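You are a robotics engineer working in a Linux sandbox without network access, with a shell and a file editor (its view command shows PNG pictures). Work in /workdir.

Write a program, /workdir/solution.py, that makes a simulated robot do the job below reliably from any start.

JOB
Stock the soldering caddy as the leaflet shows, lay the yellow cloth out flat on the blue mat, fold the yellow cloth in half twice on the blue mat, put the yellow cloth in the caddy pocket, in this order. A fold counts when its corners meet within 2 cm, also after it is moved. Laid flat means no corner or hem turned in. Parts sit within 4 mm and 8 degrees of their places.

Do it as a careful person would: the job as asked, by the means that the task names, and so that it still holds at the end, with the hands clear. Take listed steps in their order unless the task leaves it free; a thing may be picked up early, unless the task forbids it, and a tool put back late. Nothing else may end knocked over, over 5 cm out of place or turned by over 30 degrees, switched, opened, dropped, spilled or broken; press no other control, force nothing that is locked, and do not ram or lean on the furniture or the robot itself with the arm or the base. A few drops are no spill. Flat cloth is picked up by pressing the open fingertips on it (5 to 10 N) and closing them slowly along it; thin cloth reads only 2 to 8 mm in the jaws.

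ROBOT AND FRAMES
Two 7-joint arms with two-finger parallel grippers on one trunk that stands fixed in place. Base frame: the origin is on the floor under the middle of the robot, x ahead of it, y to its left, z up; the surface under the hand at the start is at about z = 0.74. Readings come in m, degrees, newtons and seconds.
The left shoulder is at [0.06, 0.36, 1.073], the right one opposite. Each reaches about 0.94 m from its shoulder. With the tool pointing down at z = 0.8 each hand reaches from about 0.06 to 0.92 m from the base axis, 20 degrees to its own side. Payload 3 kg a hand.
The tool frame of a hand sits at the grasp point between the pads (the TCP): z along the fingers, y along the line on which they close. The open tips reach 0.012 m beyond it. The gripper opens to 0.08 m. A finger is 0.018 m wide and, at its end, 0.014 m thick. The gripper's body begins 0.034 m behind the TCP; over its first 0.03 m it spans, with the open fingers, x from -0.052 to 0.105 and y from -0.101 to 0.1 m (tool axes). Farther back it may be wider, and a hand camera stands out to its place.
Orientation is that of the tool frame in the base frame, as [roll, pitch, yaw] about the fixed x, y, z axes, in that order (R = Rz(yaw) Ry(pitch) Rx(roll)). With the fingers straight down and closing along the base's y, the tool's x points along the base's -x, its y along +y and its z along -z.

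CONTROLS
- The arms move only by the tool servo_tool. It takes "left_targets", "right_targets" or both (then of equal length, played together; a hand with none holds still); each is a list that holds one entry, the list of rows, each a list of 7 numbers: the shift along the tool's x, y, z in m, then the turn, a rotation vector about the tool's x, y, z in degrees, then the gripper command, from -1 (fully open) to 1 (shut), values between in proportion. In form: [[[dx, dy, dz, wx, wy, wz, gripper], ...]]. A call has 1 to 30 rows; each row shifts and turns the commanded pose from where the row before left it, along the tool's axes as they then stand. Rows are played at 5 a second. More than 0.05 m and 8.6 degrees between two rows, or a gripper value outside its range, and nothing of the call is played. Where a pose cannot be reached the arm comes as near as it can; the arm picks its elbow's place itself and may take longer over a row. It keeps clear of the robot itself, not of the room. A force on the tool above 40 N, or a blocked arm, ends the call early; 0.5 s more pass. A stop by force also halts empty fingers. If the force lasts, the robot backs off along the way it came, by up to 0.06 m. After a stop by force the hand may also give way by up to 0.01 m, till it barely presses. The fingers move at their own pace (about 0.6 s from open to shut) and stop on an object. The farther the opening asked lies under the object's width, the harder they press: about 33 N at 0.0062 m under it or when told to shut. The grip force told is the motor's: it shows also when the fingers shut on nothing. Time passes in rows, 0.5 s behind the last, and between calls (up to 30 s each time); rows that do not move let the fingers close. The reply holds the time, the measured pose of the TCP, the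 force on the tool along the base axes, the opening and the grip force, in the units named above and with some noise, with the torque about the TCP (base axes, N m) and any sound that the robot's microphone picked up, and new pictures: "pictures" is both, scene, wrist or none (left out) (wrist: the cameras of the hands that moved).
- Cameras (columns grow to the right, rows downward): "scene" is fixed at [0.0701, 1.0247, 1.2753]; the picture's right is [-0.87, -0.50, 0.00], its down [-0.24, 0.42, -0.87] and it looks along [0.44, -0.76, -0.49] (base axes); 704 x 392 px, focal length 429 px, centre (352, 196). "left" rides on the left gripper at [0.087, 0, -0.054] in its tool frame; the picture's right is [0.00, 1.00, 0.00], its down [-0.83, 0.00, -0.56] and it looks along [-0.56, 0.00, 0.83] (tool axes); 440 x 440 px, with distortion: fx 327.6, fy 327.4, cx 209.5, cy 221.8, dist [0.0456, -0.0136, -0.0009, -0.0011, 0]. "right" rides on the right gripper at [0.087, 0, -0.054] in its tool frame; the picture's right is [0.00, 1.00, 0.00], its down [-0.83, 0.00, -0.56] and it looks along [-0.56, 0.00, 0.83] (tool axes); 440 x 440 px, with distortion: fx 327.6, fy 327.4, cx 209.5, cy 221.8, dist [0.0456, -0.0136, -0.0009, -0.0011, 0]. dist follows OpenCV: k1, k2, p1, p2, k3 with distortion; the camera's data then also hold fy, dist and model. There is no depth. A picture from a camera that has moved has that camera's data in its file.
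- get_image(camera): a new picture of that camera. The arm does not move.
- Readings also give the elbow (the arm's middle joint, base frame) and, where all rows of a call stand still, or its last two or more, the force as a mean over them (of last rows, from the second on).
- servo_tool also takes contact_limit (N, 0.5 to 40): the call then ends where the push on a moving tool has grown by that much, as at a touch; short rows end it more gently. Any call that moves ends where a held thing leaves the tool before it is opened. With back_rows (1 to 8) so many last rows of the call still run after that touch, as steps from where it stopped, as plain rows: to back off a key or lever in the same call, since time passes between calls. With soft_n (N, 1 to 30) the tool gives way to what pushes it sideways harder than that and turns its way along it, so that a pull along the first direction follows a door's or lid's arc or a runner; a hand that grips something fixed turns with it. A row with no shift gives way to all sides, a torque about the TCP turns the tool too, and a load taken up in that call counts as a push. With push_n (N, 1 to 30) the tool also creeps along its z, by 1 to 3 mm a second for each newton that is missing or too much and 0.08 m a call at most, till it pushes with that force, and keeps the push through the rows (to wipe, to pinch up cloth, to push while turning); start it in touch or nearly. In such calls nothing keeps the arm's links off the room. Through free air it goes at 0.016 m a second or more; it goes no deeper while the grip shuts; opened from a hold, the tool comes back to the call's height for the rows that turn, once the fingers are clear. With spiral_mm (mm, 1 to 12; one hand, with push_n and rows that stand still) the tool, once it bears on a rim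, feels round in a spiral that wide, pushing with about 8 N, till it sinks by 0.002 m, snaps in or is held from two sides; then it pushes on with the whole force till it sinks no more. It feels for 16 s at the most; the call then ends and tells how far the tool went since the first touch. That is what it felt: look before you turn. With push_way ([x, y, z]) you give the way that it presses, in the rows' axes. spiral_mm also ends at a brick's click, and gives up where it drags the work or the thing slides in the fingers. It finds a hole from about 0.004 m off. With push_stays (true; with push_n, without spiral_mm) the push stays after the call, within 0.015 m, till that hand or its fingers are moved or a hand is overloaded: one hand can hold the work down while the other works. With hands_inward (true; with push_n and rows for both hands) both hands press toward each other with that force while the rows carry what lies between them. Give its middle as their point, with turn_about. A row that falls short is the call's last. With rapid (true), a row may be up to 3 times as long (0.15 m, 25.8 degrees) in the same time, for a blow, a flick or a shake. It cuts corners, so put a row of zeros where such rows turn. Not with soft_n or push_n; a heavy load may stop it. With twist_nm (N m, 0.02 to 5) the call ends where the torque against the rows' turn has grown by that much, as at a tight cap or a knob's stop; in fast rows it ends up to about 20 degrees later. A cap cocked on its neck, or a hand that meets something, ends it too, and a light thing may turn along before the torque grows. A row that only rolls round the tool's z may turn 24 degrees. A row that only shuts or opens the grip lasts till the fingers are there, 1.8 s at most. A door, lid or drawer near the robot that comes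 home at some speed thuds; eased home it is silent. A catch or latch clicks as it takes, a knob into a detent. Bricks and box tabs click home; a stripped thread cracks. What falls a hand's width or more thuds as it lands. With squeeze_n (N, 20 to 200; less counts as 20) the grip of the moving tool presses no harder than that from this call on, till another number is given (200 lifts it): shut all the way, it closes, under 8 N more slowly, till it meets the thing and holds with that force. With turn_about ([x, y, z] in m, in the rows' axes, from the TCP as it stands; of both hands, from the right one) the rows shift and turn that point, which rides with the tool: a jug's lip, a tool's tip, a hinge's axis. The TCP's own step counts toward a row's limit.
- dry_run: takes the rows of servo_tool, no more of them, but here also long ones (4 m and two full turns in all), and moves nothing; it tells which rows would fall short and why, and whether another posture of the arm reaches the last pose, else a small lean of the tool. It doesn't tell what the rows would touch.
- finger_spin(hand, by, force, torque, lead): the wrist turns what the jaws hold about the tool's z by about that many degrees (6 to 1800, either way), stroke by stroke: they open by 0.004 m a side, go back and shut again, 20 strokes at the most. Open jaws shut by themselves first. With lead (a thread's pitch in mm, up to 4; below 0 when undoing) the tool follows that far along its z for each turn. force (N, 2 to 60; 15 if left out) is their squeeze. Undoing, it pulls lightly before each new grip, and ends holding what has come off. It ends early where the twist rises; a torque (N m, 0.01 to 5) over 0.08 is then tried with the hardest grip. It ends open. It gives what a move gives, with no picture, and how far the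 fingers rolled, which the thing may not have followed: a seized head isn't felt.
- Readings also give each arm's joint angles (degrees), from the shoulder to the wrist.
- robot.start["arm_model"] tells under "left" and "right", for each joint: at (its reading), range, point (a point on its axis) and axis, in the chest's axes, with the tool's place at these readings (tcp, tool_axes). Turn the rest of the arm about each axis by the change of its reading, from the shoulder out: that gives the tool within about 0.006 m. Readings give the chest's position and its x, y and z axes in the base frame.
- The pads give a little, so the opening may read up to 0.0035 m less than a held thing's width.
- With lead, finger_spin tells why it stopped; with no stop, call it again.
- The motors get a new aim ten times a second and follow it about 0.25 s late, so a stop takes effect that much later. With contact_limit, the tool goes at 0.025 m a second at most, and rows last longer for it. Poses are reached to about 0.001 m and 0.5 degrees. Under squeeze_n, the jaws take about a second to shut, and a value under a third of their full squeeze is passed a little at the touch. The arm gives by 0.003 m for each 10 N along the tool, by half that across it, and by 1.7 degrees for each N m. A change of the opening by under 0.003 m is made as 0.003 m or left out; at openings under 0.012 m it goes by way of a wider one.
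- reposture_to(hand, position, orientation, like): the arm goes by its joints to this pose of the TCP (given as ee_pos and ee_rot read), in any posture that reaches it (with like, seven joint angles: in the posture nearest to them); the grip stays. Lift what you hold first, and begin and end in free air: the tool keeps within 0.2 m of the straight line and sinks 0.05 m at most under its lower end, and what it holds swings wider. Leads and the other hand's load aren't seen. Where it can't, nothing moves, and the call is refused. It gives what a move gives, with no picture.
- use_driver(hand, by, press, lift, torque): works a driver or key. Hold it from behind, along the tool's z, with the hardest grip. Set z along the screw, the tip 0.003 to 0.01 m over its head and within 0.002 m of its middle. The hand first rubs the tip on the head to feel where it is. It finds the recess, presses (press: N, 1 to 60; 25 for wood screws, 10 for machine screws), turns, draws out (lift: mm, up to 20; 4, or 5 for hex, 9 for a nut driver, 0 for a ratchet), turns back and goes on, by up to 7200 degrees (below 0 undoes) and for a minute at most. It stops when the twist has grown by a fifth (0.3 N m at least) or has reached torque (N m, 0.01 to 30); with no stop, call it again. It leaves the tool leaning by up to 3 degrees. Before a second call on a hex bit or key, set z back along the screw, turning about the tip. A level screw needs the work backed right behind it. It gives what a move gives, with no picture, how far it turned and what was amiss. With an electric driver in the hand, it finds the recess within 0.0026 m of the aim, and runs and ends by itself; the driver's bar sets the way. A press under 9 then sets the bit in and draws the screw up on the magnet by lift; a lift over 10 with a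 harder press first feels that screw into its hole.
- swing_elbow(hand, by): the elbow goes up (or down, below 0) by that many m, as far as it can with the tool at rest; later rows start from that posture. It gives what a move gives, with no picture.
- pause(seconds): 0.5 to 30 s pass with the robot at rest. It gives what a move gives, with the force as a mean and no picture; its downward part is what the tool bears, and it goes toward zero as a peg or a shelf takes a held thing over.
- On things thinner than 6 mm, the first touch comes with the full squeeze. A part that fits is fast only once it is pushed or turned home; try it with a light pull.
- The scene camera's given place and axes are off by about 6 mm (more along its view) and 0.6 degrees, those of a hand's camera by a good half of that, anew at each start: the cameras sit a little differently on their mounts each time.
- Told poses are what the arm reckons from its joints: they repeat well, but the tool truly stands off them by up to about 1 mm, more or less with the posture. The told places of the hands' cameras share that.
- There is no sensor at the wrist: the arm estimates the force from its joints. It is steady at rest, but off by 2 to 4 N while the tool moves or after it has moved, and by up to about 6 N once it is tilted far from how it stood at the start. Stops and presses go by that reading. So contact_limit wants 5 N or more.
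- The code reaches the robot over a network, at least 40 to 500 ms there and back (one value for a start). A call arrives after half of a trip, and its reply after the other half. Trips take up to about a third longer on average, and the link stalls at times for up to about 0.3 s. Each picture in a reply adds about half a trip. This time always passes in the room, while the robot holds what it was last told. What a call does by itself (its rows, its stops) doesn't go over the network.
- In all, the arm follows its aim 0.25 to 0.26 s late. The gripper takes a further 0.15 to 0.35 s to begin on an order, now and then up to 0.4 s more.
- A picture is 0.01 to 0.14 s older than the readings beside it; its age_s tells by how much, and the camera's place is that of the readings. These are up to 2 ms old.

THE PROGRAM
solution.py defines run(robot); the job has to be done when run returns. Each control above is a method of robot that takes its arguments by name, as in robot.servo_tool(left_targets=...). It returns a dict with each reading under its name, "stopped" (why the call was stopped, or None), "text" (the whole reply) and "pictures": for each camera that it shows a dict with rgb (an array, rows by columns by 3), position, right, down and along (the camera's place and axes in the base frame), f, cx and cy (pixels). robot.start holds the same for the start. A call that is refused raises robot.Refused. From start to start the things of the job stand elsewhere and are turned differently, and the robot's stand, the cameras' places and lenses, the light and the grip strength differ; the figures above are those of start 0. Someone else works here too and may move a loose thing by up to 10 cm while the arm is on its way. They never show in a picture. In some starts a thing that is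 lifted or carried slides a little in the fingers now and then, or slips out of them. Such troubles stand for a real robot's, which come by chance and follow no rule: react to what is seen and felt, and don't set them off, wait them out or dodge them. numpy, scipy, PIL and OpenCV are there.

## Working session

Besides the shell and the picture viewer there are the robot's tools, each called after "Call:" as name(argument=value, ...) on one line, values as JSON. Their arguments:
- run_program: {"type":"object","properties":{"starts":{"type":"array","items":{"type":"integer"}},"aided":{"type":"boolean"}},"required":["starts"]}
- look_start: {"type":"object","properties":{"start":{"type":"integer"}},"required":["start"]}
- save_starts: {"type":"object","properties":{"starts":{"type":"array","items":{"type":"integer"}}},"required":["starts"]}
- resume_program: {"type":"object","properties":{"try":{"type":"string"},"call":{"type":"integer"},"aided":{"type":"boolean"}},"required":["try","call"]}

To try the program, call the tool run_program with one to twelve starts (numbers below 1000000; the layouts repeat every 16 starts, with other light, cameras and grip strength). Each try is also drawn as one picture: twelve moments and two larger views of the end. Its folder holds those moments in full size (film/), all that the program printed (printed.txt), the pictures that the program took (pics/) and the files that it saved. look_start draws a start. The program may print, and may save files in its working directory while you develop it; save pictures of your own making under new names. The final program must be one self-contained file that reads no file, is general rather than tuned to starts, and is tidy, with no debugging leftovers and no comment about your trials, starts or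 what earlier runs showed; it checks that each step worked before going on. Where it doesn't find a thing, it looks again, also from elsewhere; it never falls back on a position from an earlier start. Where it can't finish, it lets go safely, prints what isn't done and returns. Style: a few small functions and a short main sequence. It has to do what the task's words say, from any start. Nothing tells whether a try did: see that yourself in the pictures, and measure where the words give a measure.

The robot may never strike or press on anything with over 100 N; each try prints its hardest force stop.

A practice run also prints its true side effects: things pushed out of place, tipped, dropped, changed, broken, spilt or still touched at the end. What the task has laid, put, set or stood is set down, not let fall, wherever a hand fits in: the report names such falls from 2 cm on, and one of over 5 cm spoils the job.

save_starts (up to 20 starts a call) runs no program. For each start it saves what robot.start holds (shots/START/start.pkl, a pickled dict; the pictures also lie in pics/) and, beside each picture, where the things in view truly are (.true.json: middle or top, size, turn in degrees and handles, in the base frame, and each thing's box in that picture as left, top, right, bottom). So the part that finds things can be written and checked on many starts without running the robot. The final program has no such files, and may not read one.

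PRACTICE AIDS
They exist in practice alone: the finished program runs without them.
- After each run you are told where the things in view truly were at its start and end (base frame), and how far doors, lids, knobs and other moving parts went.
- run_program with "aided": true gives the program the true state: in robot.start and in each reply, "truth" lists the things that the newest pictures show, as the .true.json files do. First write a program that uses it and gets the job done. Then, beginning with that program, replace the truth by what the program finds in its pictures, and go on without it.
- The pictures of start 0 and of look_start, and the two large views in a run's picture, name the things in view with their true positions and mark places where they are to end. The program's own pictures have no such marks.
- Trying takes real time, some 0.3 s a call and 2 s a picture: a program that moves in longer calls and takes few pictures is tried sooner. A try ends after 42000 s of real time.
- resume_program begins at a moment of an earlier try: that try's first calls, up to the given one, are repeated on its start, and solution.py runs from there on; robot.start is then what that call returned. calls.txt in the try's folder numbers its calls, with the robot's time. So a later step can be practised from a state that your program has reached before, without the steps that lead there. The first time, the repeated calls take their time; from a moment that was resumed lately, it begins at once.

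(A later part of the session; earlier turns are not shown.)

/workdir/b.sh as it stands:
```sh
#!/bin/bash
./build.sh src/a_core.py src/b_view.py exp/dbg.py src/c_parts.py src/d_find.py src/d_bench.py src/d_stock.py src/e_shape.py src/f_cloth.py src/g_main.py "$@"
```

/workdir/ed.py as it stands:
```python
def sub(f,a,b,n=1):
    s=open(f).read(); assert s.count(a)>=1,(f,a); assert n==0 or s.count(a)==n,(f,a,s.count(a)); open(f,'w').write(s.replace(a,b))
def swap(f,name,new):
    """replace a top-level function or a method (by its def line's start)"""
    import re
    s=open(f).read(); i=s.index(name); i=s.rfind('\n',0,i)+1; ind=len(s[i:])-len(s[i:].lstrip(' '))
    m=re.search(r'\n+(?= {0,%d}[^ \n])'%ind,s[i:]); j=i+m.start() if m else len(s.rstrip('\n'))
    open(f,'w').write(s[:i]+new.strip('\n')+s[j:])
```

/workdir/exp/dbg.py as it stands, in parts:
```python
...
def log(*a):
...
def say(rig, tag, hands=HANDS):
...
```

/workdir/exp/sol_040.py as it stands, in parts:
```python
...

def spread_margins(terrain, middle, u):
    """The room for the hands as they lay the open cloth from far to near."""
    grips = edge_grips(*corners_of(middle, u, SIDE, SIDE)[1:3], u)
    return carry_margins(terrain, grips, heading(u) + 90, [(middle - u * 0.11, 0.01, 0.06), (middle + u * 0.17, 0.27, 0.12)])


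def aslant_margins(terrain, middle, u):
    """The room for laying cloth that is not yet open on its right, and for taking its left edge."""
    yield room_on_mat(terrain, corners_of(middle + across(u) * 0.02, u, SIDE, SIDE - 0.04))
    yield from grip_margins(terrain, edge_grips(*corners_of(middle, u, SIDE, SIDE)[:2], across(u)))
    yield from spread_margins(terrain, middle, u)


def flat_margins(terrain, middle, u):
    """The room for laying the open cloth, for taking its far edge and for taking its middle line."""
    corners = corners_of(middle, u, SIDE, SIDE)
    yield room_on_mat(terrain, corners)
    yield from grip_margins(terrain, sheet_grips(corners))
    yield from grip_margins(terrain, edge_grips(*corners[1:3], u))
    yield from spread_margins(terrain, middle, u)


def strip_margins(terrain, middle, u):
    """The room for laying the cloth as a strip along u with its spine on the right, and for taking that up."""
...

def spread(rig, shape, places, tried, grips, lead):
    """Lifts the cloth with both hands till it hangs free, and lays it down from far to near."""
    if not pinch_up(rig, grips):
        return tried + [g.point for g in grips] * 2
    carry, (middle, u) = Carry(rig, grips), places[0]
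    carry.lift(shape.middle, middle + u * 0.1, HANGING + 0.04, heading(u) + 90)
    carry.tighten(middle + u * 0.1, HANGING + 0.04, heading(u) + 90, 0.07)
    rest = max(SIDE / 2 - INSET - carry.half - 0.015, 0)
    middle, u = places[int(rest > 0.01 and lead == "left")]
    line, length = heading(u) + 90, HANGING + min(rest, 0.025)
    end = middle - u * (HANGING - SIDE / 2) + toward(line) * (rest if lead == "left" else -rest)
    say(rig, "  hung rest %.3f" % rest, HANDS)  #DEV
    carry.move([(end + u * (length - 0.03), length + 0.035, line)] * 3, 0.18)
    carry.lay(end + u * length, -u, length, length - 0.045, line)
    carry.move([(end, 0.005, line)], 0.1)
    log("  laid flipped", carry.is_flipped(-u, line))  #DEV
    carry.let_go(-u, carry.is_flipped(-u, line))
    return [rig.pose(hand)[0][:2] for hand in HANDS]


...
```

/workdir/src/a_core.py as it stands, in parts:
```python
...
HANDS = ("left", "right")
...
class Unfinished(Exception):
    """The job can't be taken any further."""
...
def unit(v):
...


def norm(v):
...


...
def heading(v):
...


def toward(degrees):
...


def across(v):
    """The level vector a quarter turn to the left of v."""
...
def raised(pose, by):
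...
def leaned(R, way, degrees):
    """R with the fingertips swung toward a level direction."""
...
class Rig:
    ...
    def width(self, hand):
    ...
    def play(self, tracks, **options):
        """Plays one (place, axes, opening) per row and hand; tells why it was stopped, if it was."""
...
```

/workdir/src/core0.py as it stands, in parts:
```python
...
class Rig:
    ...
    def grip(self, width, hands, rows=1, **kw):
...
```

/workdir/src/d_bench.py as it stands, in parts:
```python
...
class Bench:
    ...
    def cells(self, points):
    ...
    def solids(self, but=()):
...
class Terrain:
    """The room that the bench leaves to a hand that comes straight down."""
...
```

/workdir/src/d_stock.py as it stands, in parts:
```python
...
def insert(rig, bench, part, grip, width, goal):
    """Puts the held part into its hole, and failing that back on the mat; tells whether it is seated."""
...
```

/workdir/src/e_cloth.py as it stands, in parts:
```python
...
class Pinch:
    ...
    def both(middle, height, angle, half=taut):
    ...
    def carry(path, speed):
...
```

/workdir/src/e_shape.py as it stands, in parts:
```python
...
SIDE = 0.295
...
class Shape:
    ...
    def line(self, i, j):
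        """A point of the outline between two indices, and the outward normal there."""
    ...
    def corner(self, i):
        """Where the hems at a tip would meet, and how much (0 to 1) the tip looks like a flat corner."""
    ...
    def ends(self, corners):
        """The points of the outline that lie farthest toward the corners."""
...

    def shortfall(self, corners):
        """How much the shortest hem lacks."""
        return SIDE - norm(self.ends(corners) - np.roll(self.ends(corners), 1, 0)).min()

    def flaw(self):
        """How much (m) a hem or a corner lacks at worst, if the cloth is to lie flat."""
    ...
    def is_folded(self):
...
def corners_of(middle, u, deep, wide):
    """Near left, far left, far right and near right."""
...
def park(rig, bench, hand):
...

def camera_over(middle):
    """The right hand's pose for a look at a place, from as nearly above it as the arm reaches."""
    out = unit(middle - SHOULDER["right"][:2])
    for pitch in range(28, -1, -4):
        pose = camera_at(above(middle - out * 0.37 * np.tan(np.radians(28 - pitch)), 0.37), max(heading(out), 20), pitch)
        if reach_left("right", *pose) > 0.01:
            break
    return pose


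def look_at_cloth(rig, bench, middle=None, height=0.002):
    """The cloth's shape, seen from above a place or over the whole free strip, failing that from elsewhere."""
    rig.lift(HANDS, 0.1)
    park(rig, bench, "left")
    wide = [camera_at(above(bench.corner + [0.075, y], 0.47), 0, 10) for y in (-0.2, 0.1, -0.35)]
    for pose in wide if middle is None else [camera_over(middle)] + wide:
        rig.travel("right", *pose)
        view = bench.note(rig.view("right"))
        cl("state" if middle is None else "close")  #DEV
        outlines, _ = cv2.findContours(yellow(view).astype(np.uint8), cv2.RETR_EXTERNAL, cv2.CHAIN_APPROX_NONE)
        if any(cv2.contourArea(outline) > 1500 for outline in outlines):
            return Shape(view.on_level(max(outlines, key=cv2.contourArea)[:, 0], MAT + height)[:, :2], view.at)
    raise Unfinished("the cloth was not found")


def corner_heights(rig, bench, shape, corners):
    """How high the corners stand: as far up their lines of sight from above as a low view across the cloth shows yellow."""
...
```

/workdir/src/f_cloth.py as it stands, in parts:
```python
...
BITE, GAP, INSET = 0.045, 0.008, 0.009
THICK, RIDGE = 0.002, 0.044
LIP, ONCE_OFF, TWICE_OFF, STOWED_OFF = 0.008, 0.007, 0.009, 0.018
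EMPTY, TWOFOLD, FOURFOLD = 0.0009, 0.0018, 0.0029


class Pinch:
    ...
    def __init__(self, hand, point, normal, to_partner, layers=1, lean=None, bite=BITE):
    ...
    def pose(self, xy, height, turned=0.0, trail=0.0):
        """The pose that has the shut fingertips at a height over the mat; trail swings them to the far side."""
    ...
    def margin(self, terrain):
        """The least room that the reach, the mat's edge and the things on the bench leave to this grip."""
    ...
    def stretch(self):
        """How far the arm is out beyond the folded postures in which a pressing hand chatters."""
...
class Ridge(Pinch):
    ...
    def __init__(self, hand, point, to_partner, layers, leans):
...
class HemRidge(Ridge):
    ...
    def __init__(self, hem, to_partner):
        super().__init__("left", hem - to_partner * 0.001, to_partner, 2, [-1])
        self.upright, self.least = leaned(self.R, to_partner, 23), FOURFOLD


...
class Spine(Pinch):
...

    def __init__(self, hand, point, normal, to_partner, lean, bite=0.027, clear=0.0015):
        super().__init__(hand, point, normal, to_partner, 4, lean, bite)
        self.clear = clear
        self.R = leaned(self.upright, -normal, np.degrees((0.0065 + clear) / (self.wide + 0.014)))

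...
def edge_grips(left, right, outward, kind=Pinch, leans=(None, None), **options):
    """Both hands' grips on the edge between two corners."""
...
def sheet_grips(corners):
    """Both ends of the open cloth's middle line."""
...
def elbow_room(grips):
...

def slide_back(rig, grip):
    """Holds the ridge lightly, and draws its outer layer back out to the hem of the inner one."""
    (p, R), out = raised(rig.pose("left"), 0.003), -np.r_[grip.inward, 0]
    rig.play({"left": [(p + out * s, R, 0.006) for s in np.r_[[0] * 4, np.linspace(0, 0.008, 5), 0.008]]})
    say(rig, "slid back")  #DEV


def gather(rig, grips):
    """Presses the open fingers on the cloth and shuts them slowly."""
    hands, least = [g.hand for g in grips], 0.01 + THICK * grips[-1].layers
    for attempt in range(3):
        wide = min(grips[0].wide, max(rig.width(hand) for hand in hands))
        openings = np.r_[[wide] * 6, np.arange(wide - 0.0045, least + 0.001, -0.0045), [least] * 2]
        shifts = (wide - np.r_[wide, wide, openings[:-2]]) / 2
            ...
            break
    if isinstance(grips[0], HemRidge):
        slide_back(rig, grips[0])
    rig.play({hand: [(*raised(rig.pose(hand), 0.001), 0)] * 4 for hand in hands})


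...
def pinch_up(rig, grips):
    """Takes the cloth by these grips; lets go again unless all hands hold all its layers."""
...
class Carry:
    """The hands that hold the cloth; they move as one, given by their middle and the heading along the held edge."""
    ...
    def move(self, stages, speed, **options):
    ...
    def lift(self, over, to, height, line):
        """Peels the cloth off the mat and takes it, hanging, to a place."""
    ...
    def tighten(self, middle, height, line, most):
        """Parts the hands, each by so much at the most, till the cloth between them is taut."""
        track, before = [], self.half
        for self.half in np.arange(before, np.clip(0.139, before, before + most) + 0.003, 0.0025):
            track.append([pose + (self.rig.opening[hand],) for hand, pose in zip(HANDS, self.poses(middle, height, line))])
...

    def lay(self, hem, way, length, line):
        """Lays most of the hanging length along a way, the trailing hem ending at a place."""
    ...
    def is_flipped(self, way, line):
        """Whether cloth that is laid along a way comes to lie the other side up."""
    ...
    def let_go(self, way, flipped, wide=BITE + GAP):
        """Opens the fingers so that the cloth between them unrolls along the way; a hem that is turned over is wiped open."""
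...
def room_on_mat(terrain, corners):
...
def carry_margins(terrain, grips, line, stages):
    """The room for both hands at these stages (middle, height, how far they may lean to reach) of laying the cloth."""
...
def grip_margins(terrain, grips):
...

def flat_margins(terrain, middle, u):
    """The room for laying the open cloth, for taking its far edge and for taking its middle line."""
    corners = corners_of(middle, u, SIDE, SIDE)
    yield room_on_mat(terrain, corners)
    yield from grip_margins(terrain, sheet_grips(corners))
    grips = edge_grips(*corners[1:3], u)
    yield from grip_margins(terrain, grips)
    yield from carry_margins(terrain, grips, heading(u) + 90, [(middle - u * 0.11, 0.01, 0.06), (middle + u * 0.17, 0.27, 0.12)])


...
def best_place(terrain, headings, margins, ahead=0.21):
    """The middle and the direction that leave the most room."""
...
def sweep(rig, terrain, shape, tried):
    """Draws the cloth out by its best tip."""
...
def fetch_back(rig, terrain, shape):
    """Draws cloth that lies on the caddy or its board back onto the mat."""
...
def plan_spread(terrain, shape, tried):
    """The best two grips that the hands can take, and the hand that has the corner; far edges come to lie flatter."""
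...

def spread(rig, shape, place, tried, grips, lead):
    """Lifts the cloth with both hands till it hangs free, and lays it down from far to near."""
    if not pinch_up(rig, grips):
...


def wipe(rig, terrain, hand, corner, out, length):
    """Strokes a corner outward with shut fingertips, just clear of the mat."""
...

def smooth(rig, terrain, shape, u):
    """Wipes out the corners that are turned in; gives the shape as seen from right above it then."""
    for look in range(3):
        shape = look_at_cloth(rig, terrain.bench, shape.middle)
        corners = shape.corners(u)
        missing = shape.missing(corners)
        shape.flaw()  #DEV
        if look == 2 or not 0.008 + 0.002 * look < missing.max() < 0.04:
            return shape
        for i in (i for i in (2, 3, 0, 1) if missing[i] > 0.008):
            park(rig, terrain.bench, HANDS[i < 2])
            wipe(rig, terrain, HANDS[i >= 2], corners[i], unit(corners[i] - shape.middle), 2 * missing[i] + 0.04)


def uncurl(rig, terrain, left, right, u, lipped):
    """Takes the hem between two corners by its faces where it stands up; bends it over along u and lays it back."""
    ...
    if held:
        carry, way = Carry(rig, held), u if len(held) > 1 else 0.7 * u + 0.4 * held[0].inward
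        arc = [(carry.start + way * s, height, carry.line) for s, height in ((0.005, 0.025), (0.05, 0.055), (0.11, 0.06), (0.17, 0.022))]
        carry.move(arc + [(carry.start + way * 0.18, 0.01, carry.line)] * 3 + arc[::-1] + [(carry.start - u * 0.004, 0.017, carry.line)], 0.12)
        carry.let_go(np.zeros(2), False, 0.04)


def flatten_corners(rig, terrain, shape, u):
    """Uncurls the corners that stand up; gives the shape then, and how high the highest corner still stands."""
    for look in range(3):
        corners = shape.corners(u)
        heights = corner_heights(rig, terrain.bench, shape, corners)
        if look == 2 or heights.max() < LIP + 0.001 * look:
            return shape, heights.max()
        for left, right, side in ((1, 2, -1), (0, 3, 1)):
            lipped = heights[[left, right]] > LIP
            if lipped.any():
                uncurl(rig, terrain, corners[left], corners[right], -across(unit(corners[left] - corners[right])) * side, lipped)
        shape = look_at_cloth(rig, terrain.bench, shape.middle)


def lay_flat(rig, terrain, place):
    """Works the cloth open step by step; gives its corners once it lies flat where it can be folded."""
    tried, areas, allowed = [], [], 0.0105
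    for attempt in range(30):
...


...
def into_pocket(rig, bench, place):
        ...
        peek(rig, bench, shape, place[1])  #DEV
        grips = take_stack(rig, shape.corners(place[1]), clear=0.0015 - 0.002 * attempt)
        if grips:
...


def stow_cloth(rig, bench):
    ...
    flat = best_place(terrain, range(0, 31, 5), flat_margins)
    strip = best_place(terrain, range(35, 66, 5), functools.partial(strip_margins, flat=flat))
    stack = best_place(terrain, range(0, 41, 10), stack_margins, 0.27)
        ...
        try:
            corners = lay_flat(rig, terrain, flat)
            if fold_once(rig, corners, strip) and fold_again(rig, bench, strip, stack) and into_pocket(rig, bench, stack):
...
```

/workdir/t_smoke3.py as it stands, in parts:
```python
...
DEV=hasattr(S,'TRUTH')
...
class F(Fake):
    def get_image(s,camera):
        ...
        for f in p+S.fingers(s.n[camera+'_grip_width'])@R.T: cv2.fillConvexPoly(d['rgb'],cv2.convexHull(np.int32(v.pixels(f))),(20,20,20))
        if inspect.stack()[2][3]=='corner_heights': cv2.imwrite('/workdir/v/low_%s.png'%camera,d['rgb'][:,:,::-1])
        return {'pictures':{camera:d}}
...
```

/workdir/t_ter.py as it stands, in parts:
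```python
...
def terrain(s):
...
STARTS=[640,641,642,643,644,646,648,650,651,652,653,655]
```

```bash
cd /workdir; cat > /tmp/e1.py <<'EOF'
import sys; sys.path.insert(0,'/workdir')
from ed import *
f='src/f_cloth.py'
sub(f,'''LIP, ONCE_OFF, TWICE_OFF, STOWED_OFF = 0.008, 0.007, 0.009, 0.018
EMPTY, TWOFOLD, FOURFOLD = 0.0009, 0.0018, 0.0029
''','''ONCE_OFF, TWICE_OFF, STOWED_OFF = 0.007, 0.009, 0.018
EMPTY, TWOFOLD, FOURFOLD, JAMMED = 0.0009, 0.0018, 0.0029, 0.0048
LIPS = np.array([0.008, 0.014, 0.014, 0.01])
''')
sub(f,'''        self.upright, self.least = leaned(self.R, to_partner, 23), FOURFOLD
''','''        self.upright, self.calm, self.least = leaned(self.R, to_partner, 23), 0.18, FOURFOLD
''')
sub(f,'''bite=0.027, clear=0.0015):
        super().__init__(hand, point, normal, to_partner, 4, lean, bite)''','''clear=0.002):
        super().__init__(hand, point, normal, to_partner, 4, lean, 0.027)''')
sub(f,'clear=0.0015 - 0.002 * attempt','clear=0.002 - 0.002 * attempt')
swap(f,'def slide_back(','''
def slide_back(rig, grip):
    """Holds the ridge lightly, and draws its outer layer back out to the hem of the inner one; goes farther in till it has both."""
    (p, R), inward = raised(rig.pose("left"), 0.003), np.r_[grip.inward, 0]
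    for deep in (0, 0.011, 0.017):
        steps = [(deep, 0.006)] * 4 + [(deep - s, 0.006) for s in np.linspace(0, 0.008, 5)] + [(deep - 0.008, 0.006)] + [(deep - 0.008, 0)] * 4
        if deep:
            rig.play({"left": [(rig.pose("left")[0], R, 0.026)] * 5 + [(p + inward * deep, R, 0.026)] * 3})
        rig.play({"left": [(p + inward * s, R, opening) for s, opening in steps]})
        say(rig, "slid back %.3f" % deep)  #DEV
        if not EMPTY < rig.width("left") < FOURFOLD and rig.width("left") < JAMMED:
            return
''')
sub(f,'''    if isinstance(grips[0], HemRidge):
        slide_back(rig, grips[0])
    rig.play({hand: [(*raised(rig.pose(hand), 0.001), 0)] * 4 for hand in hands})
''','''    double_hem = isinstance(grips[0], HemRidge)
    rig.play({hand: [(*raised(rig.pose(hand), 0.001), 0)] * 4 for hand in hands[double_hem:]})
    if double_hem:
        slide_back(rig, grips[0])
''')
EOF
grep -n "slid back\|pinched HemRidge" runs/049_start75[3-9]*/log.txt | cut -c1-260 | head -24
```

```text
runs/049_start753/log.txt:160:slid back t 755.6 real 1698 | l [0.49, -0.1235, 0.759] F [1.0, -1.9, -1.6] w 0.0059 | r [0.5793, -0.2188, 0.757] F [-2.7, -2.3, -1.0] w 0.0153
runs/049_start753/log.txt:161:pinched HemRidge 2 stretch [0.18 0.11] t 761.9 real 1719 | l [0.4902, -0.1236, 0.7602] F [0.2, -1.9, -2.7] w 0.0032 | r [0.5793, -0.2188, 0.7572] F [-2.5, -2.6, -1.7] w 0.0058
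runs/049_start753/log.txt:247:slid back t 1160.6 real 2647 | l [0.4907, -0.1289, 0.7568] F [1.1, -0.9, -1.0] w 0.0074 | r [0.5783, -0.2219, 0.7568] F [-1.0, -2.6, 1.9] w 0.013
runs/049_start753/log.txt:248:pinched HemRidge 2 stretch [0.18 0.11] t 1167.1 real 2672 | l [0.4906, -0.129, 0.7579] F [0.4, -0.7, -0.9] w 0.0074 | r [0.5782, -0.2219, 0.757] F [-0.9, -2.5, 1.0] w 0.0023
runs/049_start754/log.txt:113:slid back t 522.2 real 1192 | l [0.5169, -0.0686, 0.7581] F [0.6, -1.3, 1.1] w 0.0059 | r [0.5839, -0.1699, 0.757] F [-0.8, -1.9, 0.1] w 0.0136
runs/049_start754/log.txt:114:pinched HemRidge 2 stretch [0.15 0.11] t 528.4 real 1225 | l [0.5171, -0.0687, 0.7592] F [0.7, -1.4, 0.7] w 0.0021 | r [0.5836, -0.1698, 0.7573] F [-1.1, -1.9, -1.0] w 0.0038
runs/049_start756/log.txt:82:slid back t 377.6 real 921 | l [0.4472, -0.2215, 0.7566] F [4.9, -3.1, 1.1] w 0.0055 | r [0.5472, -0.2996, 0.7564] F [-1.2, 1.4, 10.0] w 0.013
runs/049_start756/log.txt:83:pinched HemRidge 2 stretch [0.23 0.09] t 379.4 real 936 | l [0.4467, -0.2211, 0.7565] F [4.4, -1.2, 1.9] w 0.0041 | r [0.5462, -0.2996, 0.7564] F [-2.0, 0.3, 7.3] w 0.0024
runs/049_start756/log.txt:231:slid back t 1109.4 real 2826 | l [0.4466, -0.2235, 0.7562] F [1.9, -0.7, 3.6] w 0.0055 | r [0.5478, -0.3008, 0.7562] F [-0.4, -0.2, 8.6] w 0.0125
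runs/049_start756/log.txt:232:pinched HemRidge 2 stretch [0.23 0.09] t 1115.6 real 2850 | l [0.4464, -0.2237, 0.7562] F [0.6, 0.4, 1.7] w 0.0026 | r [0.5471, -0.3007, 0.7562] F [0.1, -1.0, 5.7] w 0.005
runs/049_start758/log.txt:93:slid back t 422.5 real 1191 | l [0.4299, -0.2852, 0.7548] F [4.2, -1.4, 1.8] w 0.0062 | r [0.5465, -0.347, 0.7565] F [-2.9, 1.2, 9.4] w 0.0135
runs/049_start758/log.txt:94:pinched HemRidge 2 stretch [0.28 0.1 ] t 428.6 real 1236 | l [0.43, -0.2852, 0.7552] F [4.0, -2.5, 0.2] w 0.0031 | r [0.546, -0.3466, 0.7568] F [-2.4, 2.4, 5.7] w 0.0044
runs/049_start758/log.txt:267:slid back t 1213.8 real 3257 | l [0.4325, -0.2865, 0.7545] F [5.9, -2.9, 2.8] w 0.0057 | r [0.5482, -0.3474, 0.7568] F [-1.9, 2.0, 7.4] w 0.0135
runs/049_start758/log.txt:268:pinched HemRidge 2 stretch [0.28 0.1 ] t 1220.0 real 3276 | l [0.4321, -0.2861, 0.7545] F [6.4, -2.0, 2.4] w 0.0057 | r [0.548, -0.3474, 0.7569] F [-4.5, 1.3, 6.1] w 0.0039
runs/049_start759/log.txt:138:slid back t 609.3 real 1570 | l [0.4449, -0.2456, 0.7548] F [0.8, -1.8, 0.1] w 0.0059 | r [0.5544, -0.3179, 0.7569] F [1.1, 2.0, 8.0] w 0.014
runs/049_start759/log.txt:139:pinched HemRidge 2 stretch [0.25 0.1 ] t 611.1 real 1578 | l [0.4447, -0.2458, 0.7558] F [0.9, -1.0, -0.5] w 0.0032 | r [0.5544, -0.3181, 0.7568] F [0.5, 2.7, 6.0] w 0.0024
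runs/049_start759/log.txt:323:slid back t 1434.4 real 3516 | l [0.4459, -0.2424, 0.7552] F [0.8, -2.6, 1.5] w 0.0066 | r [0.5563, -0.3122, 0.7567] F [-0.5, 1.0, 8.2] w 0.0143
runs/049_start759/log.txt:324:pinched HemRidge 2 stretch [0.25 0.1 ] t 1436.6 real 3524 | l [0.4459, -0.2423, 0.7562] F [1.5, -0.9, -1.0] w 0.0024 | r [0.5563, -0.3123, 0.7567] F [-1.4, -1.6, 6.6] w 0.0021
```

```bash
cd /workdir; python3 /tmp/e1.py; ./b.sh exp/watch.py exp/e29.py; cat off.py | head -30; cat > t_asl.py <<'EOF'
from t_ter import *
S.log=lambda *a: None
def asl(terrain,middle,u,side=1):
    c=S.corners_of(middle,u,S.SIDE,S.SIDE)
    g=S.edge_grips(c[1],c[0],S.across(u)) if side==1 else S.edge_grips(c[2],c[3],-S.across(u))
    return [S.elbow_room(g)-.075]+[x.margin(terrain) for x in g]+[x.stretch() for x in g]
for s in STARTS:
    t0=terrain(s); b=t0.bench
    ter=S.Terrain(b,b.solids(),10)
    a=S.best_place(ter,range(0,31,5),S.flat_margins); print(s%16,b.corner.round(2),(a[0]-b.corner).round(2),round(S.heading(a[1])))
    for h in (0,10,20,30,40):
        u=S.toward(h); print('   ',h,np.round(np.array(asl(ter,a[0],u))*1000).astype(int),np.round(np.array(asl(ter,a[0],u,-1))*1000).astype(int),'lay',round(1000*min(S.carry_margins(ter,S.edge_grips(*S.corners_of(a[0],u,S.SIDE,S.SIDE)[1:3],u),h+90,[(a[0]-u*.11,.01,.06),(a[0]+u*.17,.27,.12)]))),round(1000*S.room_on_mat(ter,S.corners_of(a[0],u,S.SIDE,S.SIDE))))
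EOF
timeout 500 python3 t_asl.py 2>&1 | head -40
```

```text
2100 solution.py
# offline helpers: load solution.py as a module, load saved pictures as shots
import json,glob,os,cv2,numpy as np,importlib.util,sys
os.makedirs('/tmp/off',exist_ok=True); _c=os.getcwd(); os.chdir('/tmp/off')
spec=importlib.util.spec_from_file_location('S','/workdir/solution.py'); S=importlib.util.module_from_spec(spec); spec.loader.exec_module(S); os.chdir(_c)
def shot(f):
    j=json.load(open(f[:-3]+'json')); d={k:(np.array(v) if isinstance(v,list) else v) for k,v in j.items()}
    d['rgb']=np.ascontiguousarray(cv2.imread(f)[:,:,::-1]); return d
def view(f): return S.View(shot(f),np.zeros(6))
def start_truth(s):
    T={}
    for f in glob.glob(f'/workdir/shots/{s%16}/pics/*.true.json'):
        d=json.load(open(f)); d=d if isinstance(d,list) else d.get('things',d)
        for t in d: T[t['name']]=t
    return T
def pics(run,cam='right'): return sorted(glob.glob(run+f'/pics/*{cam}.png'),key=lambda f:int(os.path.basename(f).split('_')[0]))
def grid(ims,cols,out='/workdir/v/m.png'):
    ims=list(ims)
    while len(ims)%cols: ims.append(ims[0]*0)
    cv2.imwrite(out,np.vstack([np.hstack(ims[i:i+cols]) for i in range(0,len(ims),cols)]))
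def wview(f,opening=.08,mount=np.zeros(6)):
    s=shot(f); C=np.c_[s['right'],s['down'],s['along']]; T=np.array([[0,1,0],[-.829,0,-.559],[-.559,0,.829]]).T
    R=S.Rotation.from_matrix(C@T.T).as_matrix(); p=s['position']-R@S.LENS
    v=S.View(s,mount,p+S.fingers(opening)@R.T); v.tool=(p,R); return v
def draw(v,solids,im=None,k=2,col=(0,255,255)):
    if im is None: im=cv2.resize(v.shot['rgb'][:,:,::-1],None,fx=k,fy=k,interpolation=cv2.INTER_CUBIC)
    for c in solids: cv2.polylines(im,[cv2.convexHull(np.int32(((v.pixels(c)+.5)*k-.5)*16))],True,col,1,cv2.LINE_AA,shift=4)
    return im
0 [ 0.4  -0.08] [ 0.2 -0.2] 13
    0 [-26 -45  31 383 -28] [  12 -218   65  542  -72] lay 47 41
    10 [ 11 -14  37 352 -55] [  36 -213   50  536  -47] lay 84 17
    20 [ 39  -1  15 321 -78] [  57 -203   34  524  -19] lay 121 -1
    30 [ 62  -1  -2 290 -96] [  70 -189   21  509   11] lay 131 -55
    40 [  79   -1  -12  261 -107] [  82 -171    4  490   43] lay 90 -55
1 [0.35 0.02] [ 0.18 -0.21] 12
    0 [-23   3  41 282 -28] [  10 -112   33  435 -129] lay 111 -7
    10 [ 10  -6  27 251 -59] [  32 -107   38  429 -110] lay 136 6
    20 [ 35   1   5 219 -87] [ 55 -98  22 419 -85] lay 164 -9
    30 [  57   -1  -12  188 -111] [ 68 -85  14 404 -57] lay 168 -21
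    40 [  75   -1  -22  159 -130] [ 81 -67  -6 386 -27] lay 133 -28
2 [0.35 0.07] [ 0.26 -0.2 ] 5
    0 [-52  22  35 316  64] [  -9 -125   68  450  -44] lay 108 45
    10 [-14  40  61 286  34] [  16 -124   37  447  -28] lay 143 29
    20 [ 17   3  80 255   6] [  39 -118   11  440   -5] lay 138 11
    30 [ 42  -1  63 223 -18] [  59 -108   -2  428   21] lay 121 -9
    40 [ 63  -1  53 193 -38] [ 71 -93  -2 412  51] lay 109 -55
3 [ 0.3  -0.08] [ 0.2 -0.2] 13
    0 [  -5   -6   34  318 -109] [  24 -166    4  489 -161] lay 86 45
    10 [  26   -2   27  286 -138] [  48 -158   30  480 -135] lay 115 24
    20 [  53   -1    2  255 -163] [  64 -147   30  467 -106] lay 145 3
    30 [  70   -1  -20  225 -183] [  76 -130   13  449  -76] lay 128 -9
    40 [  82   -1  -38  197 -195] [  82 -110    0  428  -44] lay 93 -55
4 [ 0.25 -0.03] [ 0.22 -0.21] 23
    0 [   0   -6   41  262 -110] [  24 -109  -33  432 -198] lay 46 7
    10 [  26   -6   24  230 -141] [  47 -102  -11  423 -176] lay 73 21
    20 [  51   -6   -4  199 -169] [  63  -90   17  410 -148] lay 102 6
    30 [  68   -1  -28  169 -193] [  76  -74    0  392 -119] lay 133 -6
    40 [  82   -1  -50  141 -211] [ 82 -54  -6 372 -87] lay 114 -13
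6 [ 0.35 -0.13] [ 0.19 -0.2 ] 10
    0 [ -7 -36  31 374 -99] [  24 -222   47  546 -118] lay 60 38
    10 [  25   -5   32  342 -125] [  49 -215   48  537  -91] lay 97 14
    20 [  53   -1   10  311 -147] [  64 -203   32  523  -61] lay 134 -4
    30 [  71   -1   -7  281 -162] [  77 -187   22  506  -29] lay 108 -55
    40 [  82   -1  -17  254 -169] [  82 -166    2  485    2] lay 73 -55
8 [ 0.25 -0.03] [ 0.22 -0.21] 23
    0 [   0   -6   41  262 -110] [  24 -109  -33  432 -198] lay 46 1
    10 [  26   -6   24  230 -141] [  47 -102  -11  423 -176] lay 73 18
    20 [  51   -6   -4  199 -169] [  63  -90   17  410 -148] lay 102 6
```

```bash
cd /workdir; cat > /tmp/e2.py <<'EOF'
import sys; sys.path.insert(0,'/workdir')
from ed import *
f='src/f_cloth.py'
sub(f,'''def flat_margins(terrain, middle, u):
    """The room for laying the open cloth, for taking its far edge and for taking its middle line."""
    corners = corners_of(middle, u, SIDE, SIDE)
    yield room_on_mat(terrain, corners)
    yield from grip_margins(terrain, sheet_grips(corners))
    grips = edge_grips(*corners[1:3], u)
    yield from grip_margins(terrain, grips)
    yield from carry_margins(terrain, grips, heading(u) + 90, [(middle - u * 0.11, 0.01, 0.06), (middle + u * 0.17, 0.27, 0.12)])
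''','''def spread_margins(terrain, middle, u):
    grips = edge_grips(*corners_of(middle, u, SIDE, SIDE)[1:3], u)
    yield from carry_margins(terrain, grips, heading(u) + 90, [(middle - u * 0.11, 0.01, 0.06), (middle + u * 0.17, 0.27, 0.12)])


def flat_margins(terrain, middle, u):
    """The room for laying the open cloth, for taking its far edge and for taking its middle line."""
    corners = corners_of(middle, u, SIDE, SIDE)
    yield room_on_mat(terrain, corners)
    yield from grip_margins(terrain, sheet_grips(corners))
    yield from grip_margins(terrain, edge_grips(*corners[1:3], u))
    yield from spread_margins(terrain, middle, u)


def aslant_margins(terrain, middle, u):
    """The room for laying cloth that is held by its left corner only, and for taking its left hem then."""
    corners = corners_of(middle + across(u) * 0.04, u, SIDE, SIDE - 0.08)
    grips = edge_grips(corners[1], corners[0], across(u))
    yield room_on_mat(terrain, corners) + 0.01
    yield from (elbow_room(grips) - 0.085, (grips[1].stretch() + 0.15) / 3)
    yield from grip_margins(terrain, grips)
    yield from spread_margins(terrain, middle, u)
''')
EOF
python3 /tmp/e2.py; ./b.sh exp/watch.py exp/e29.py; cat > t_asl.py <<'EOF'
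from t_ter import *
import time
S.log=lambda *a: print('  ',a[1].round(3),round(a[2]),int(a[3].min()*1000),(a[3][:8]*1000).astype(int).tolist(),end='')
ims=[]
for s in STARTS:
    t0=terrain(s); b=t0.bench
    ter=S.Terrain(b,b.solids(),10); print(s%16,b.corner.round(2),end=''); t=time.time()
    a=S.best_place(ter,range(0,31,5),S.flat_margins); r=S.best_place(ter,range(10,31,10),S.aslant_margins); print(' %.1f'%(time.time()-t)); k=S.best_place(ter,range(35,66,5),functools.partial(S.strip_margins,flat=a)); print()
    im=cv2.applyColorMap(np.uint8(np.clip((ter.heights-.74)*2000,0,255)),cv2.COLORMAP_JET)
    for p,col,w in ((a,(255,255,255),(1,1)),(r,(0,255,0),(1,1)),(k,(0,255,255),(1,.5))): cv2.polylines(im,[np.int32(b.cells(S.corners_of(*p,S.SIDE*w[0],S.SIDE*w[1]))[:,::-1])],True,col)
    im=im[::-1,::-1][20:340,330:].copy(); cv2.putText(im,str(s%16),(5,300),0,.8,(255,255,255),2); ims.append(im)
cv2.imwrite('v/m.png',np.vstack([np.hstack(ims[i:i+4]) for i in (0,4,8)]))
EOF
timeout 560 python3 t_asl.py 2>&1 | head -40
```

```text
2114 solution.py
0 [ 0.4  -0.08]   [ 0.195 -0.2  ] 13 11 [11, 231, 76, 174, 57, 76, 511, 410]   [ 0.215 -0.24 ] 33 15 [16, 59, 20, 522, 111, 209, 16, 15] 0.3
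   [ 0.155 -0.195] 62 13 [16, 13, 91, 135, 101, 66, 49, 165]
1 [0.35 0.02]   [ 0.185 -0.21 ] 12 5 [5, 126, 29, 285, 67, 12, 412, 350]   [ 0.21  -0.245] 27 16 [17, 44, 16, 438, 98, 179, 18, 18] 0.2
   [ 0.19  -0.235] 40 15 [15, 35, 28, 86, 101, 28, 76, 169]
2 [0.35 0.07]   [ 0.26  -0.205] 5 40 [40, 161, 79, 198, 63, 79, 470, 414]   [ 0.24  -0.255] 27 31 [33, 35, 31, 440, 144, 160, 37, 48] 0.2
   [ 0.255 -0.22 ] 50 23 [25, 25, 25, 178, 101, 25, 71, 178]
3 [ 0.3  -0.08]   [ 0.205 -0.205] 13 17 [17, 175, 18, 285, 61, 18, 445, 320]   [ 0.24 -0.22] 23 2 [25, 46, 2, 482, 57, 183, 2, 22] 0.3
   [ 0.215 -0.21 ] 57 18 [31, 18, 78, 89, 101, 78, 52, 173]
4 [ 0.25 -0.03]   [ 0.22 -0.21] 23 0 [2, 110, 7, 279, 69, 7, 360, 302]   [ 0.24  -0.255] 7 3 [43, 10, 3, 485, 58, 110, 4, 23] 0.3
   [ 0.26 -0.24] 52 0 [3, 23, 56, 76, 101, 56, 59, 181]
6 [ 0.35 -0.13]   [ 0.19 -0.2 ] 10 14 [14, 235, 44, 247, 57, 26, 511, 354]   [ 0.17  -0.195] 7 4 [11, 9, 5, 534, 66, 109, 4, 20] 0.3
   [ 0.155 -0.195] 62 13 [16, 13, 105, 86, 101, 52, 44, 162]
8 [ 0.25 -0.03]   [ 0.22 -0.21] 23 2 [2, 110, 7, 279, 69, 7, 360, 302]   [ 0.16 -0.18] 7 -1 [1, 15, -1, 375, 48, 120, -1, 10] 0.2
   [ 0.22 -0.23] 65 -4 [10, 10, 34, 55, 101, 34, 49, 239]
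10 [ 0.3  -0.13]   [ 0.235 -0.205] 13 23 [23, 233, 49, 238, 61, 24, 501, 355]   [ 0.26  -0.185] 17 11 [13, 30, 11, 525, 83, 150, 12, 48] 0.3
   [ 0.19 -0.2 ] 60 15 [23, 15, 101, 69, 101, 56, 45, 164]
11 [ 0.35 -0.03]   [ 0.23  -0.205] 8 33 [33, 195, 48, 198, 63, 48, 488, 384]   [ 0.28 -0.25] 33 27 [28, 55, 28, 509, 134, 199, 27, 80] 0.3
   [ 0.185 -0.195] 47 25 [25, 28, 33, 94, 101, 33, 68, 183]
12 [ 0.3  -0.08]   [ 0.2  -0.21] 15 14 [14, 174, 21, 284, 67, 16, 439, 319]   [ 0.185 -0.19 ] 7 4 [23, 9, 4, 471, 62, 109, 5, 27] 0.3
   [ 0.215 -0.21 ] 57 18 [31, 18, 78, 89, 101, 78, 52, 173]
13 [ 0.35 -0.08]   [ 0.2   -0.195] 5 25 [25, 207, 33, 285, 53, 26, 498, 349]   [ 0.26 -0.24] 33 17 [33, 60, 19, 518, 106, 209, 17, 60] 0.3
   [ 0.17 -0.2 ] 55 19 [20, 20, 71, 91, 101, 71, 55, 173]
15 [ 0.25 -0.08]   [ 0.26 -0.2 ] 13 22 [23, 174, 22, 285, 57, 22, 446, 325]   [ 0.3  -0.21] 13 14 [51, 17, 14, 514, 92, 125, 23, 57] 0.3
   [ 0.27 -0.2 ] 55 19 [25, 20, 71, 91, 101, 71, 55, 173]
```

```bash
cd /workdir; cat > /tmp/e3.py <<'EOF'
import sys; sys.path.insert(0,'/workdir')
from ed import *
f='src/f_cloth.py'
sub(f,'(elbow_room(grips) - 0.085, (grips[1].stretch() + 0.15) / 3)','(elbow_room(grips) - 0.095, (grips[1].stretch() + 0.18) / 3)')
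sub(f,'+ 0.003, 0.0025):','+ 0.003, 0.0017):')
swap(f,'def spread(','''
def spread(rig, shape, places, tried, grips, lead):
    """Lifts the cloth with both hands till it hangs free, and lays it down from far to near."""
    if not pinch_up(rig, grips):
        return tried + [g.point for g in grips] * 2
    carry, (middle, u), length = Carry(rig, grips), places[0], SIDE - BITE
    carry.lift(shape.middle, middle + u * 0.1, length + 0.04, heading(u) + 90)
    carry.tighten(middle + u * 0.1, length + 0.04, heading(u) + 90, 0.07)
    rest = max(SIDE / 2 - INSET - carry.half - 0.015, 0)
    middle, u = places[bool(rest > 0 and lead == "left")]
    end, line = middle - u * (length - SIDE / 2) + across(u) * (rest if lead == "left" else -rest), heading(u) + 90
    length += min(rest, 0.025)
    carry.move([(end + u * (length - 0.03), length + 0.035, line)] * 3, 0.18)
    carry.lay(end + u * length, -u, length, line)
    carry.move([(end, 0.005, line)], 0.1)
    log("  laid flipped", carry.is_flipped(-u, line), "rest", rest, lead)  #DEV
    carry.let_go(-u, carry.is_flipped(-u, line))
    return [rig.pose(hand)[0][:2] for hand in HANDS]
''')
swap(f,'def smooth(','''
def smooth(rig, terrain, shape, u):
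    """Wipes out the near corners where they are turned in; gives the shape as seen from right above it then."""
    shape = look_at_cloth(rig, terrain.bench, shape.middle)
    corners = shape.corners(u)
    missing = shape.missing(corners)
    shape.flaw()  #DEV
    turned_in = [i for i in (3, 0) if 0.009 < missing[i] < 0.04]
    for i in turned_in:
        park(rig, terrain.bench, HANDS[i == 0])
        wipe(rig, terrain, HANDS[i == 3], corners[i], unit(corners[i] - shape.middle), 2 * missing[i] + 0.04)
    return look_at_cloth(rig, terrain.bench, shape.middle) if turned_in else shape
''')
sub(f,'''        arc = [(carry.start + way * s, height, carry.line) for s, height in ((0.005, 0.025), (0.05, 0.055), (0.11, 0.06), (0.17, 0.022))]
        carry.move(arc + [(carry.start + way * 0.18, 0.01, carry.line)] * 3 + arc[::-1] + [(carry.start - u * 0.004, 0.017, carry.line)], 0.12)
''','''        side = np.sign(across(along) @ u)
        carry.move([(carry.start + way * s, height, carry.line, trail * side) for s, height, trail in BENDING_OVER]
                   + [(carry.start - u * 0.004, 0.017, carry.line)], 0.12)
''')
sub(f,'''def uncurl(''','''# Stages of bending a hem over and back: how far the hands have gone, how high they are, and how far their tips trail.
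BENDING_OVER = [(0.005, 0.025, 0), (0.05, 0.055, 8), (0.1, 0.055, 18), (0.135, 0.03, 20), (0.165, 0.015, 18), (0.19, 0.009, 8),
                (0.2, 0.009, -5), (0.2, 0.009, -5), (0.185, 0.025, 0), (0.12, 0.065, 0), (0.05, 0.055, 0), (0.005, 0.025, 0)]


def uncurl(''')
swap(f,'def flatten_corners(','''
def flatten_corners(rig, terrain, shape, u):
    """Uncurls the corners that stand up, the far ones only of cloth that is flat else; gives the shape and the corners' heights then."""
    for look in range(ROUNDS + 1):
        corners, flat = shape.corners(u), shape.flaw() < 0.022
        heights = corner_heights(rig, terrain.bench, shape, corners)
        lipped = (heights > LIPS + 0.002 * look) & (shape.missing(corners) < 0.016) & [True, flat, flat, True]
        if look == ROUNDS or not lipped.any():
            break
        for left, right, side in ((1, 2, -1), (0, 3, 1)):
            if lipped[[left, right]].any():
                uncurl(rig, terrain, corners[left], corners[right], -across(unit(corners[left] - corners[right])) * side, lipped[[left, right]])
        shape = look_at_cloth(rig, terrain.bench, shape.middle)
        if shape.flaw() > 0.022:
            break
    return shape, heights
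''')
swap(f,'def lay_flat(','''
def is_ready(terrain, shape, heights, u, slack):
    """Whether the cloth lies flat enough, and where the hands can fold it."""
    corners = shape.corners(u)
    short = shape.shortfalls(corners) - [0.012, 0.023, 0.012, 0.023]
    log("  gate", shape.flaw(), shape.shortfalls(corners), heights, slack, min(grip_margins(terrain, sheet_grips(corners))))  #DEV
    return max(shape.flaw() - 0.012, *short, *(heights - LIPS - 0.002)) < slack and min(grip_margins(terrain, sheet_grips(corners))) > -0.005


def lay_flat(rig, terrain, places):
    """Works the cloth open step by step; gives its corners once it lies flat where it can be folded."""
    tried, areas, slack, u = [], [], SLACK, places[0][1]
    for attempt in range(30):
        shape = look_at_cloth(rig, terrain.bench)
        if shape.flaw() < 0.036:
            shape, heights = flatten_corners(rig, terrain, smooth(rig, terrain, shape, u), u)
            if is_ready(terrain, shape, heights, u, slack):
                return shape.corners(u)
            slack = min(slack + 0.001, SLACK + 0.004)
        areas.append(shape.area / SIDE ** 2)
        stuck = len(areas) > 9 or len(areas) > 2 and max(areas[-2:]) < min(areas[-3] + 0.03, 0.8)
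        plan = areas[-1] > 0.3 and not stuck and not shape.is_folded() and plan_spread(terrain, shape, tried)
        if plan:
            tried = spread(rig, shape, places, tried, *plan)
        elif shape.middle[1] > terrain.bench.corner[1] + 0.02:
            tried, areas = fetch_back(rig, terrain, look_at_cloth(rig, terrain.bench, terrain.bench.pocket, 0.02)), []
        else:
            tried, areas = sweep(rig, terrain, shape, tried), []
    raise Unfinished("the cloth could not be laid flat")
''')
sub(f,'''LIPS = np.array([0.008, 0.014, 0.014, 0.01])
''','''LIPS = np.array([0.008, 0.014, 0.014, 0.01])
ROUNDS, SLACK = 2, 0.0
''')
sub(f,'''    strip = best_place(''','''    aslant = best_place(terrain, range(10, 31, 10), aslant_margins)
    strip = best_place(''')
sub(f,'lay_flat(rig, terrain, flat)','lay_flat(rig, terrain, (flat, aslant))')
g='src/e_shape.py'
swap(g,'def shortfall(','''
    def shortfalls(self, corners):
        """How much the left, the far, the right and the near hem lack."""
        return SIDE - norm(self.ends(corners) - np.roll(self.ends(corners), -1, 0))
''')
sub(g,'''def camera_over(middle):''','''def camera_over(middle, height):''')
sub(g,'out * 0.37 * np.tan(np.radians(28 - pitch)), 0.37)','out * height * np.tan(np.radians(28 - pitch)), height)')
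sub(g,'[camera_over(middle)]','[camera_over(middle, 0.37 if height > 0.002 else 0.41)]')
EOF
python3 /tmp/e3.py; grep -n "def shortfalls" -B2 -A4 src/e_shape.py; cat t_smoke3.py; cat fake.py | head -80
```

```text
73-        return self.ring[np.argmax(self.ring @ (corners - self.middle).T, 0)]
74-
75:    def shortfalls(self, corners):
76-        """How much the left, the far, the right and the near hem lack."""
77-        return SIDE - norm(self.ends(corners) - np.roll(self.ends(corners), -1, 0))
78-
79-    def flaw(self):
# smoke test of the cloth chain with a synthetic cloth; reports the least room per calling function. args: start (of run 039)
from fake import *
import inspect,collections,warnings; warnings.simplefilter('ignore')
ST=int(sys.argv[1]); L=ST%16; rng=np.random.default_rng(ST); FREE=pickle.load(open('v/free.pkl','rb'))[ST]
T=start_truth(L); bc=T['caddy board']['centre']; c=(np.array([bc[0],bc[1]+.035,.772]),np.eye(3)); C=np.array(bc[:2])-[.185,.25]
W={'poly':C+[.2,-.2]+np.array([[0,.06],[.07,0],[.02,-.08],[-.06,-.03]])}
DEV=hasattr(S,'TRUTH')
def setc(poly,own,z=[.745]*4):
    W['poly']=poly; W['z']=np.array(z)
    if DEV: S.TRUTH['yellow cloth']={'own_corners':np.c_[own,z].tolist(),'lies_open':1,'top_z':.75}
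ROOM=collections.defaultdict(lambda:[9,9,9]); TER=[]
class F(Fake):
    def get_image(s,camera):
        p=np.array(s.n[camera+'_ee_pos']); R=Ro.from_euler('xyz',s.n[camera+'_ee_rot'],degrees=True).as_matrix()
        d=dict(position=p+R@S.LENS,right=R@[0,1,0],down=R@[-.829,0,-.559],along=R@[-.559,0,.829],f=327.,cx=215.,cy=220.,rgb=np.zeros((440,440,3),np.uint8)+np.uint8([60,100,140]))
        v=S.View(d,np.zeros(6)); P=np.c_[W['poly'],[.742]*4]; cv2.fillPoly(d['rgb'],[np.int32(v.pixels(P)*16)],(220,180,10),shift=4)
        for i in range(4):
            if W['z'][i]>.746:
                a,b=S.unit(P[i-1]-P[i])*.02,S.unit(P[(i+1)%4]-P[i])*.02
                cv2.fillPoly(d['rgb'],[np.int32(v.pixels(np.array([P[i]+a,P[i]+b,P[i]+(a+b)*.25+[0,0,W['z'][i]-.742]]))*16)],(220,180,10),shift=4)
        for f in p+S.fingers(s.n[camera+'_grip_width'])@R.T: cv2.fillConvexPoly(d['rgb'],cv2.convexHull(np.int32(v.pixels(f))),(20,20,20))
        if inspect.stack()[2][3]=='corner_heights': cv2.imwrite('/workdir/v/low_%s.png'%camera,d['rgb'][:,:,::-1])
        return {'pictures':{camera:d}}
    def servo_tool(s,**k):
        who=[f[3] for f in inspect.stack() if f[3] in('uncurl','corner_heights','take_stack','lay_in_pocket','drape','spread','sweep','wipe','pinch_up','look_at_cloth','fetch_back')]
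        if TER and who:
            at={h:(np.array(s.n[h+'_ee_pos']),Ro.from_euler('xyz',s.n[h+'_ee_rot'],degrees=True)) for h in S.HANDS}; op={h:s.n[h+'_grip_width'] for h in S.HANDS}
            for i in range(len(next(v for n,v in k.items() if n.endswith('targets'))[0])):
                for h in S.HANDS:
                    if h+'_targets' in k: r=k[h+'_targets'][0][i]; p,R=at[h]; at[h]=p+R.apply(r[:3]),R*Ro.from_rotvec(r[3:6],degrees=True); op[h]=(1-r[6])*.04
                P={h:(p,R.as_matrix()) for h,(p,R) in at.items()}
                now=[min(TER[0].room_for_hand(S.raised(P[h],.003),op[h]) for h in P),S.arms_apart(P['left'],P['right']),min(S.reach_left(h,*P[h]) for h in P)]
                ROOM[who[-1]]=np.minimum(ROOM[who[-1]],now)
        return super().servo_tool(**k)
r=F(L,[]); del r.start['truth']; r.n.pop('truth'); setc(W['poly'],W['poly'])
def mb(rig):
    b=S.Bench(c,S.leaflet_parts(),[rig.view('left')]); b.grey=np.array([90.,90,90]); b.free=FREE.copy(); b.note=lambda v:v; return b
S.meet_bench=mb
def st(rig,b):
    for p in b.parts: p.pose=b.seat(p,90)
    rig.travel('left',S.above(c[0],.3),S.tool(-60)); rig.travel('right',*S.RIGHT_REST)
    TER.append(S.Terrain(b,b.solids(),10))
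S.stock=st; S.STOCK=1; S.T_END=900
def wrap(name,after,before=None):
    f=getattr(S,name)
    def g(*a):
        if before: before(*a)
        x=f(*a); after(*a); return x
    setattr(S,name,g)
loose=lambda *a: setc(*[C+[.2,-.2]+np.array([[.1,.14],[.1,-.14],[-.1,-.05],[-.12,.14]])]*2)
wrap('sweep',loose); wrap('fetch_back',loose)
wrap('spread',lambda rig,sh,place,*a: setc(*[S.corners_of(*place,.295,.295)]*2,.74+rng.choice([.003,.013,.018],4)))
wrap('uncurl',lambda *a: setc(W['poly'],W['poly'],np.where(rng.random(4)<.5,.743,W['z'])))
def draped(rig,grips,hem,way,*a):
    if grips[-1].layers==1: u=S.across(way); k=S.corners_of(hem+way*.07,u,.295,.145)
    else: k=S.corners_of(hem+way*.07,way,.146,.146)
    setc(k,k)
N=[0]
def pk(rig,b,g,c):
    N[0]+=1; k=S.corners_of(b.pocket,S.toward(2),.147+.03*(N[0]==1),.147); setc(k,k)
wrap('lay_in_pocket',pk); wrap('drape',draped)
_w=S.Rig.width
S.Rig.width=lambda s,h: 0.0 if inspect.stack()[2][3]=='take_by_faces' and rng.random()<.2 else _w(s,h)
S.run(r); print(ST,r.calls,r.n['t'],{k:np.round(np.array(v)*1000).astype(int).tolist() for k,v in ROOM.items()})
if DEV: print('\n'.join(l[:170] for l in open('/tmp/off/log.txt').read().split('\n') if l.startswith(('HEIGHTS','  gate','Trace','  File','  KEPT')) or 'Error' in l or len(sys.argv)>2)[-1500:])
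# smoke test: a robot that only integrates rows and hands out saved pictures
from off import *
import pickle
from scipy.spatial.transform import Rotation as Ro
class Fake:
    class Refused(Exception): pass
    def __init__(s,start,files):
        s.start=pickle.load(open(f'/workdir/shots/{start%16}/start.pkl','rb')); s.start['truth']=list(start_truth(start).values()); s.n=dict(s.start); s.files=list(files); s.calls=0
    def servo_tool(s,**k):
        s.calls+=1; n=dict(s.n)
        for h in('left','right'):
            if h+'_targets' in k:
                rows=k[h+'_targets'][0]; assert 1<=len(rows)<=30,len(rows)
                p=np.array(n[h+'_ee_pos']); R=Ro.from_euler('xyz',n[h+'_ee_rot'],degrees=True)
                for r in rows:
                    assert np.linalg.norm(r[:3])<=.05 and np.linalg.norm(r[3:6])<=8.6,r
                    p=p+R.apply(r[:3]); R=R*Ro.from_rotvec(r[3:6],degrees=True); assert p[2]>.750,p
                n[h+'_ee_pos']=p.round(4).tolist(); n[h+'_ee_rot']=R.as_euler('xyz',degrees=True).round(2).tolist(); n[h+'_grip_width']=max(.004,(1-r[6])*.04)
        if 'left_targets' in k and 'right_targets' in k: assert len(k['left_targets'][0])==len(k['right_targets'][0])
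        n['text']=''; n['t']=round(n['t']+len(rows)/5+.7,1); s.n=n; return n
    def reposture_to(s,**k): return s.n
    def dry_run(s,**k): return {'text':'every row is in reach'}
    def get_image(s,camera):
        if s.n[camera+'_ee_pos'][2]>1.1 and len(s.files)>1 or not hasattr(s,'f'): s.f=s.files.pop(0)
        return {'pictures':{camera:shot(s.f)}}
if __name__=='__main__':
    r=Fake(49,[f'runs/010_start49/pics/{k:03d}_right.png' for k in (80,89,97,97,97)])
    S.corner_below=lambda rig,hand,way,outward: rig.pose(hand)[0][:2]+way*.07+outward*.018
    S.note_truth(r.start); S.run(r); print(r.calls,r.n['t']); print(open('/tmp/off/log.txt').read()[-1500:])
```

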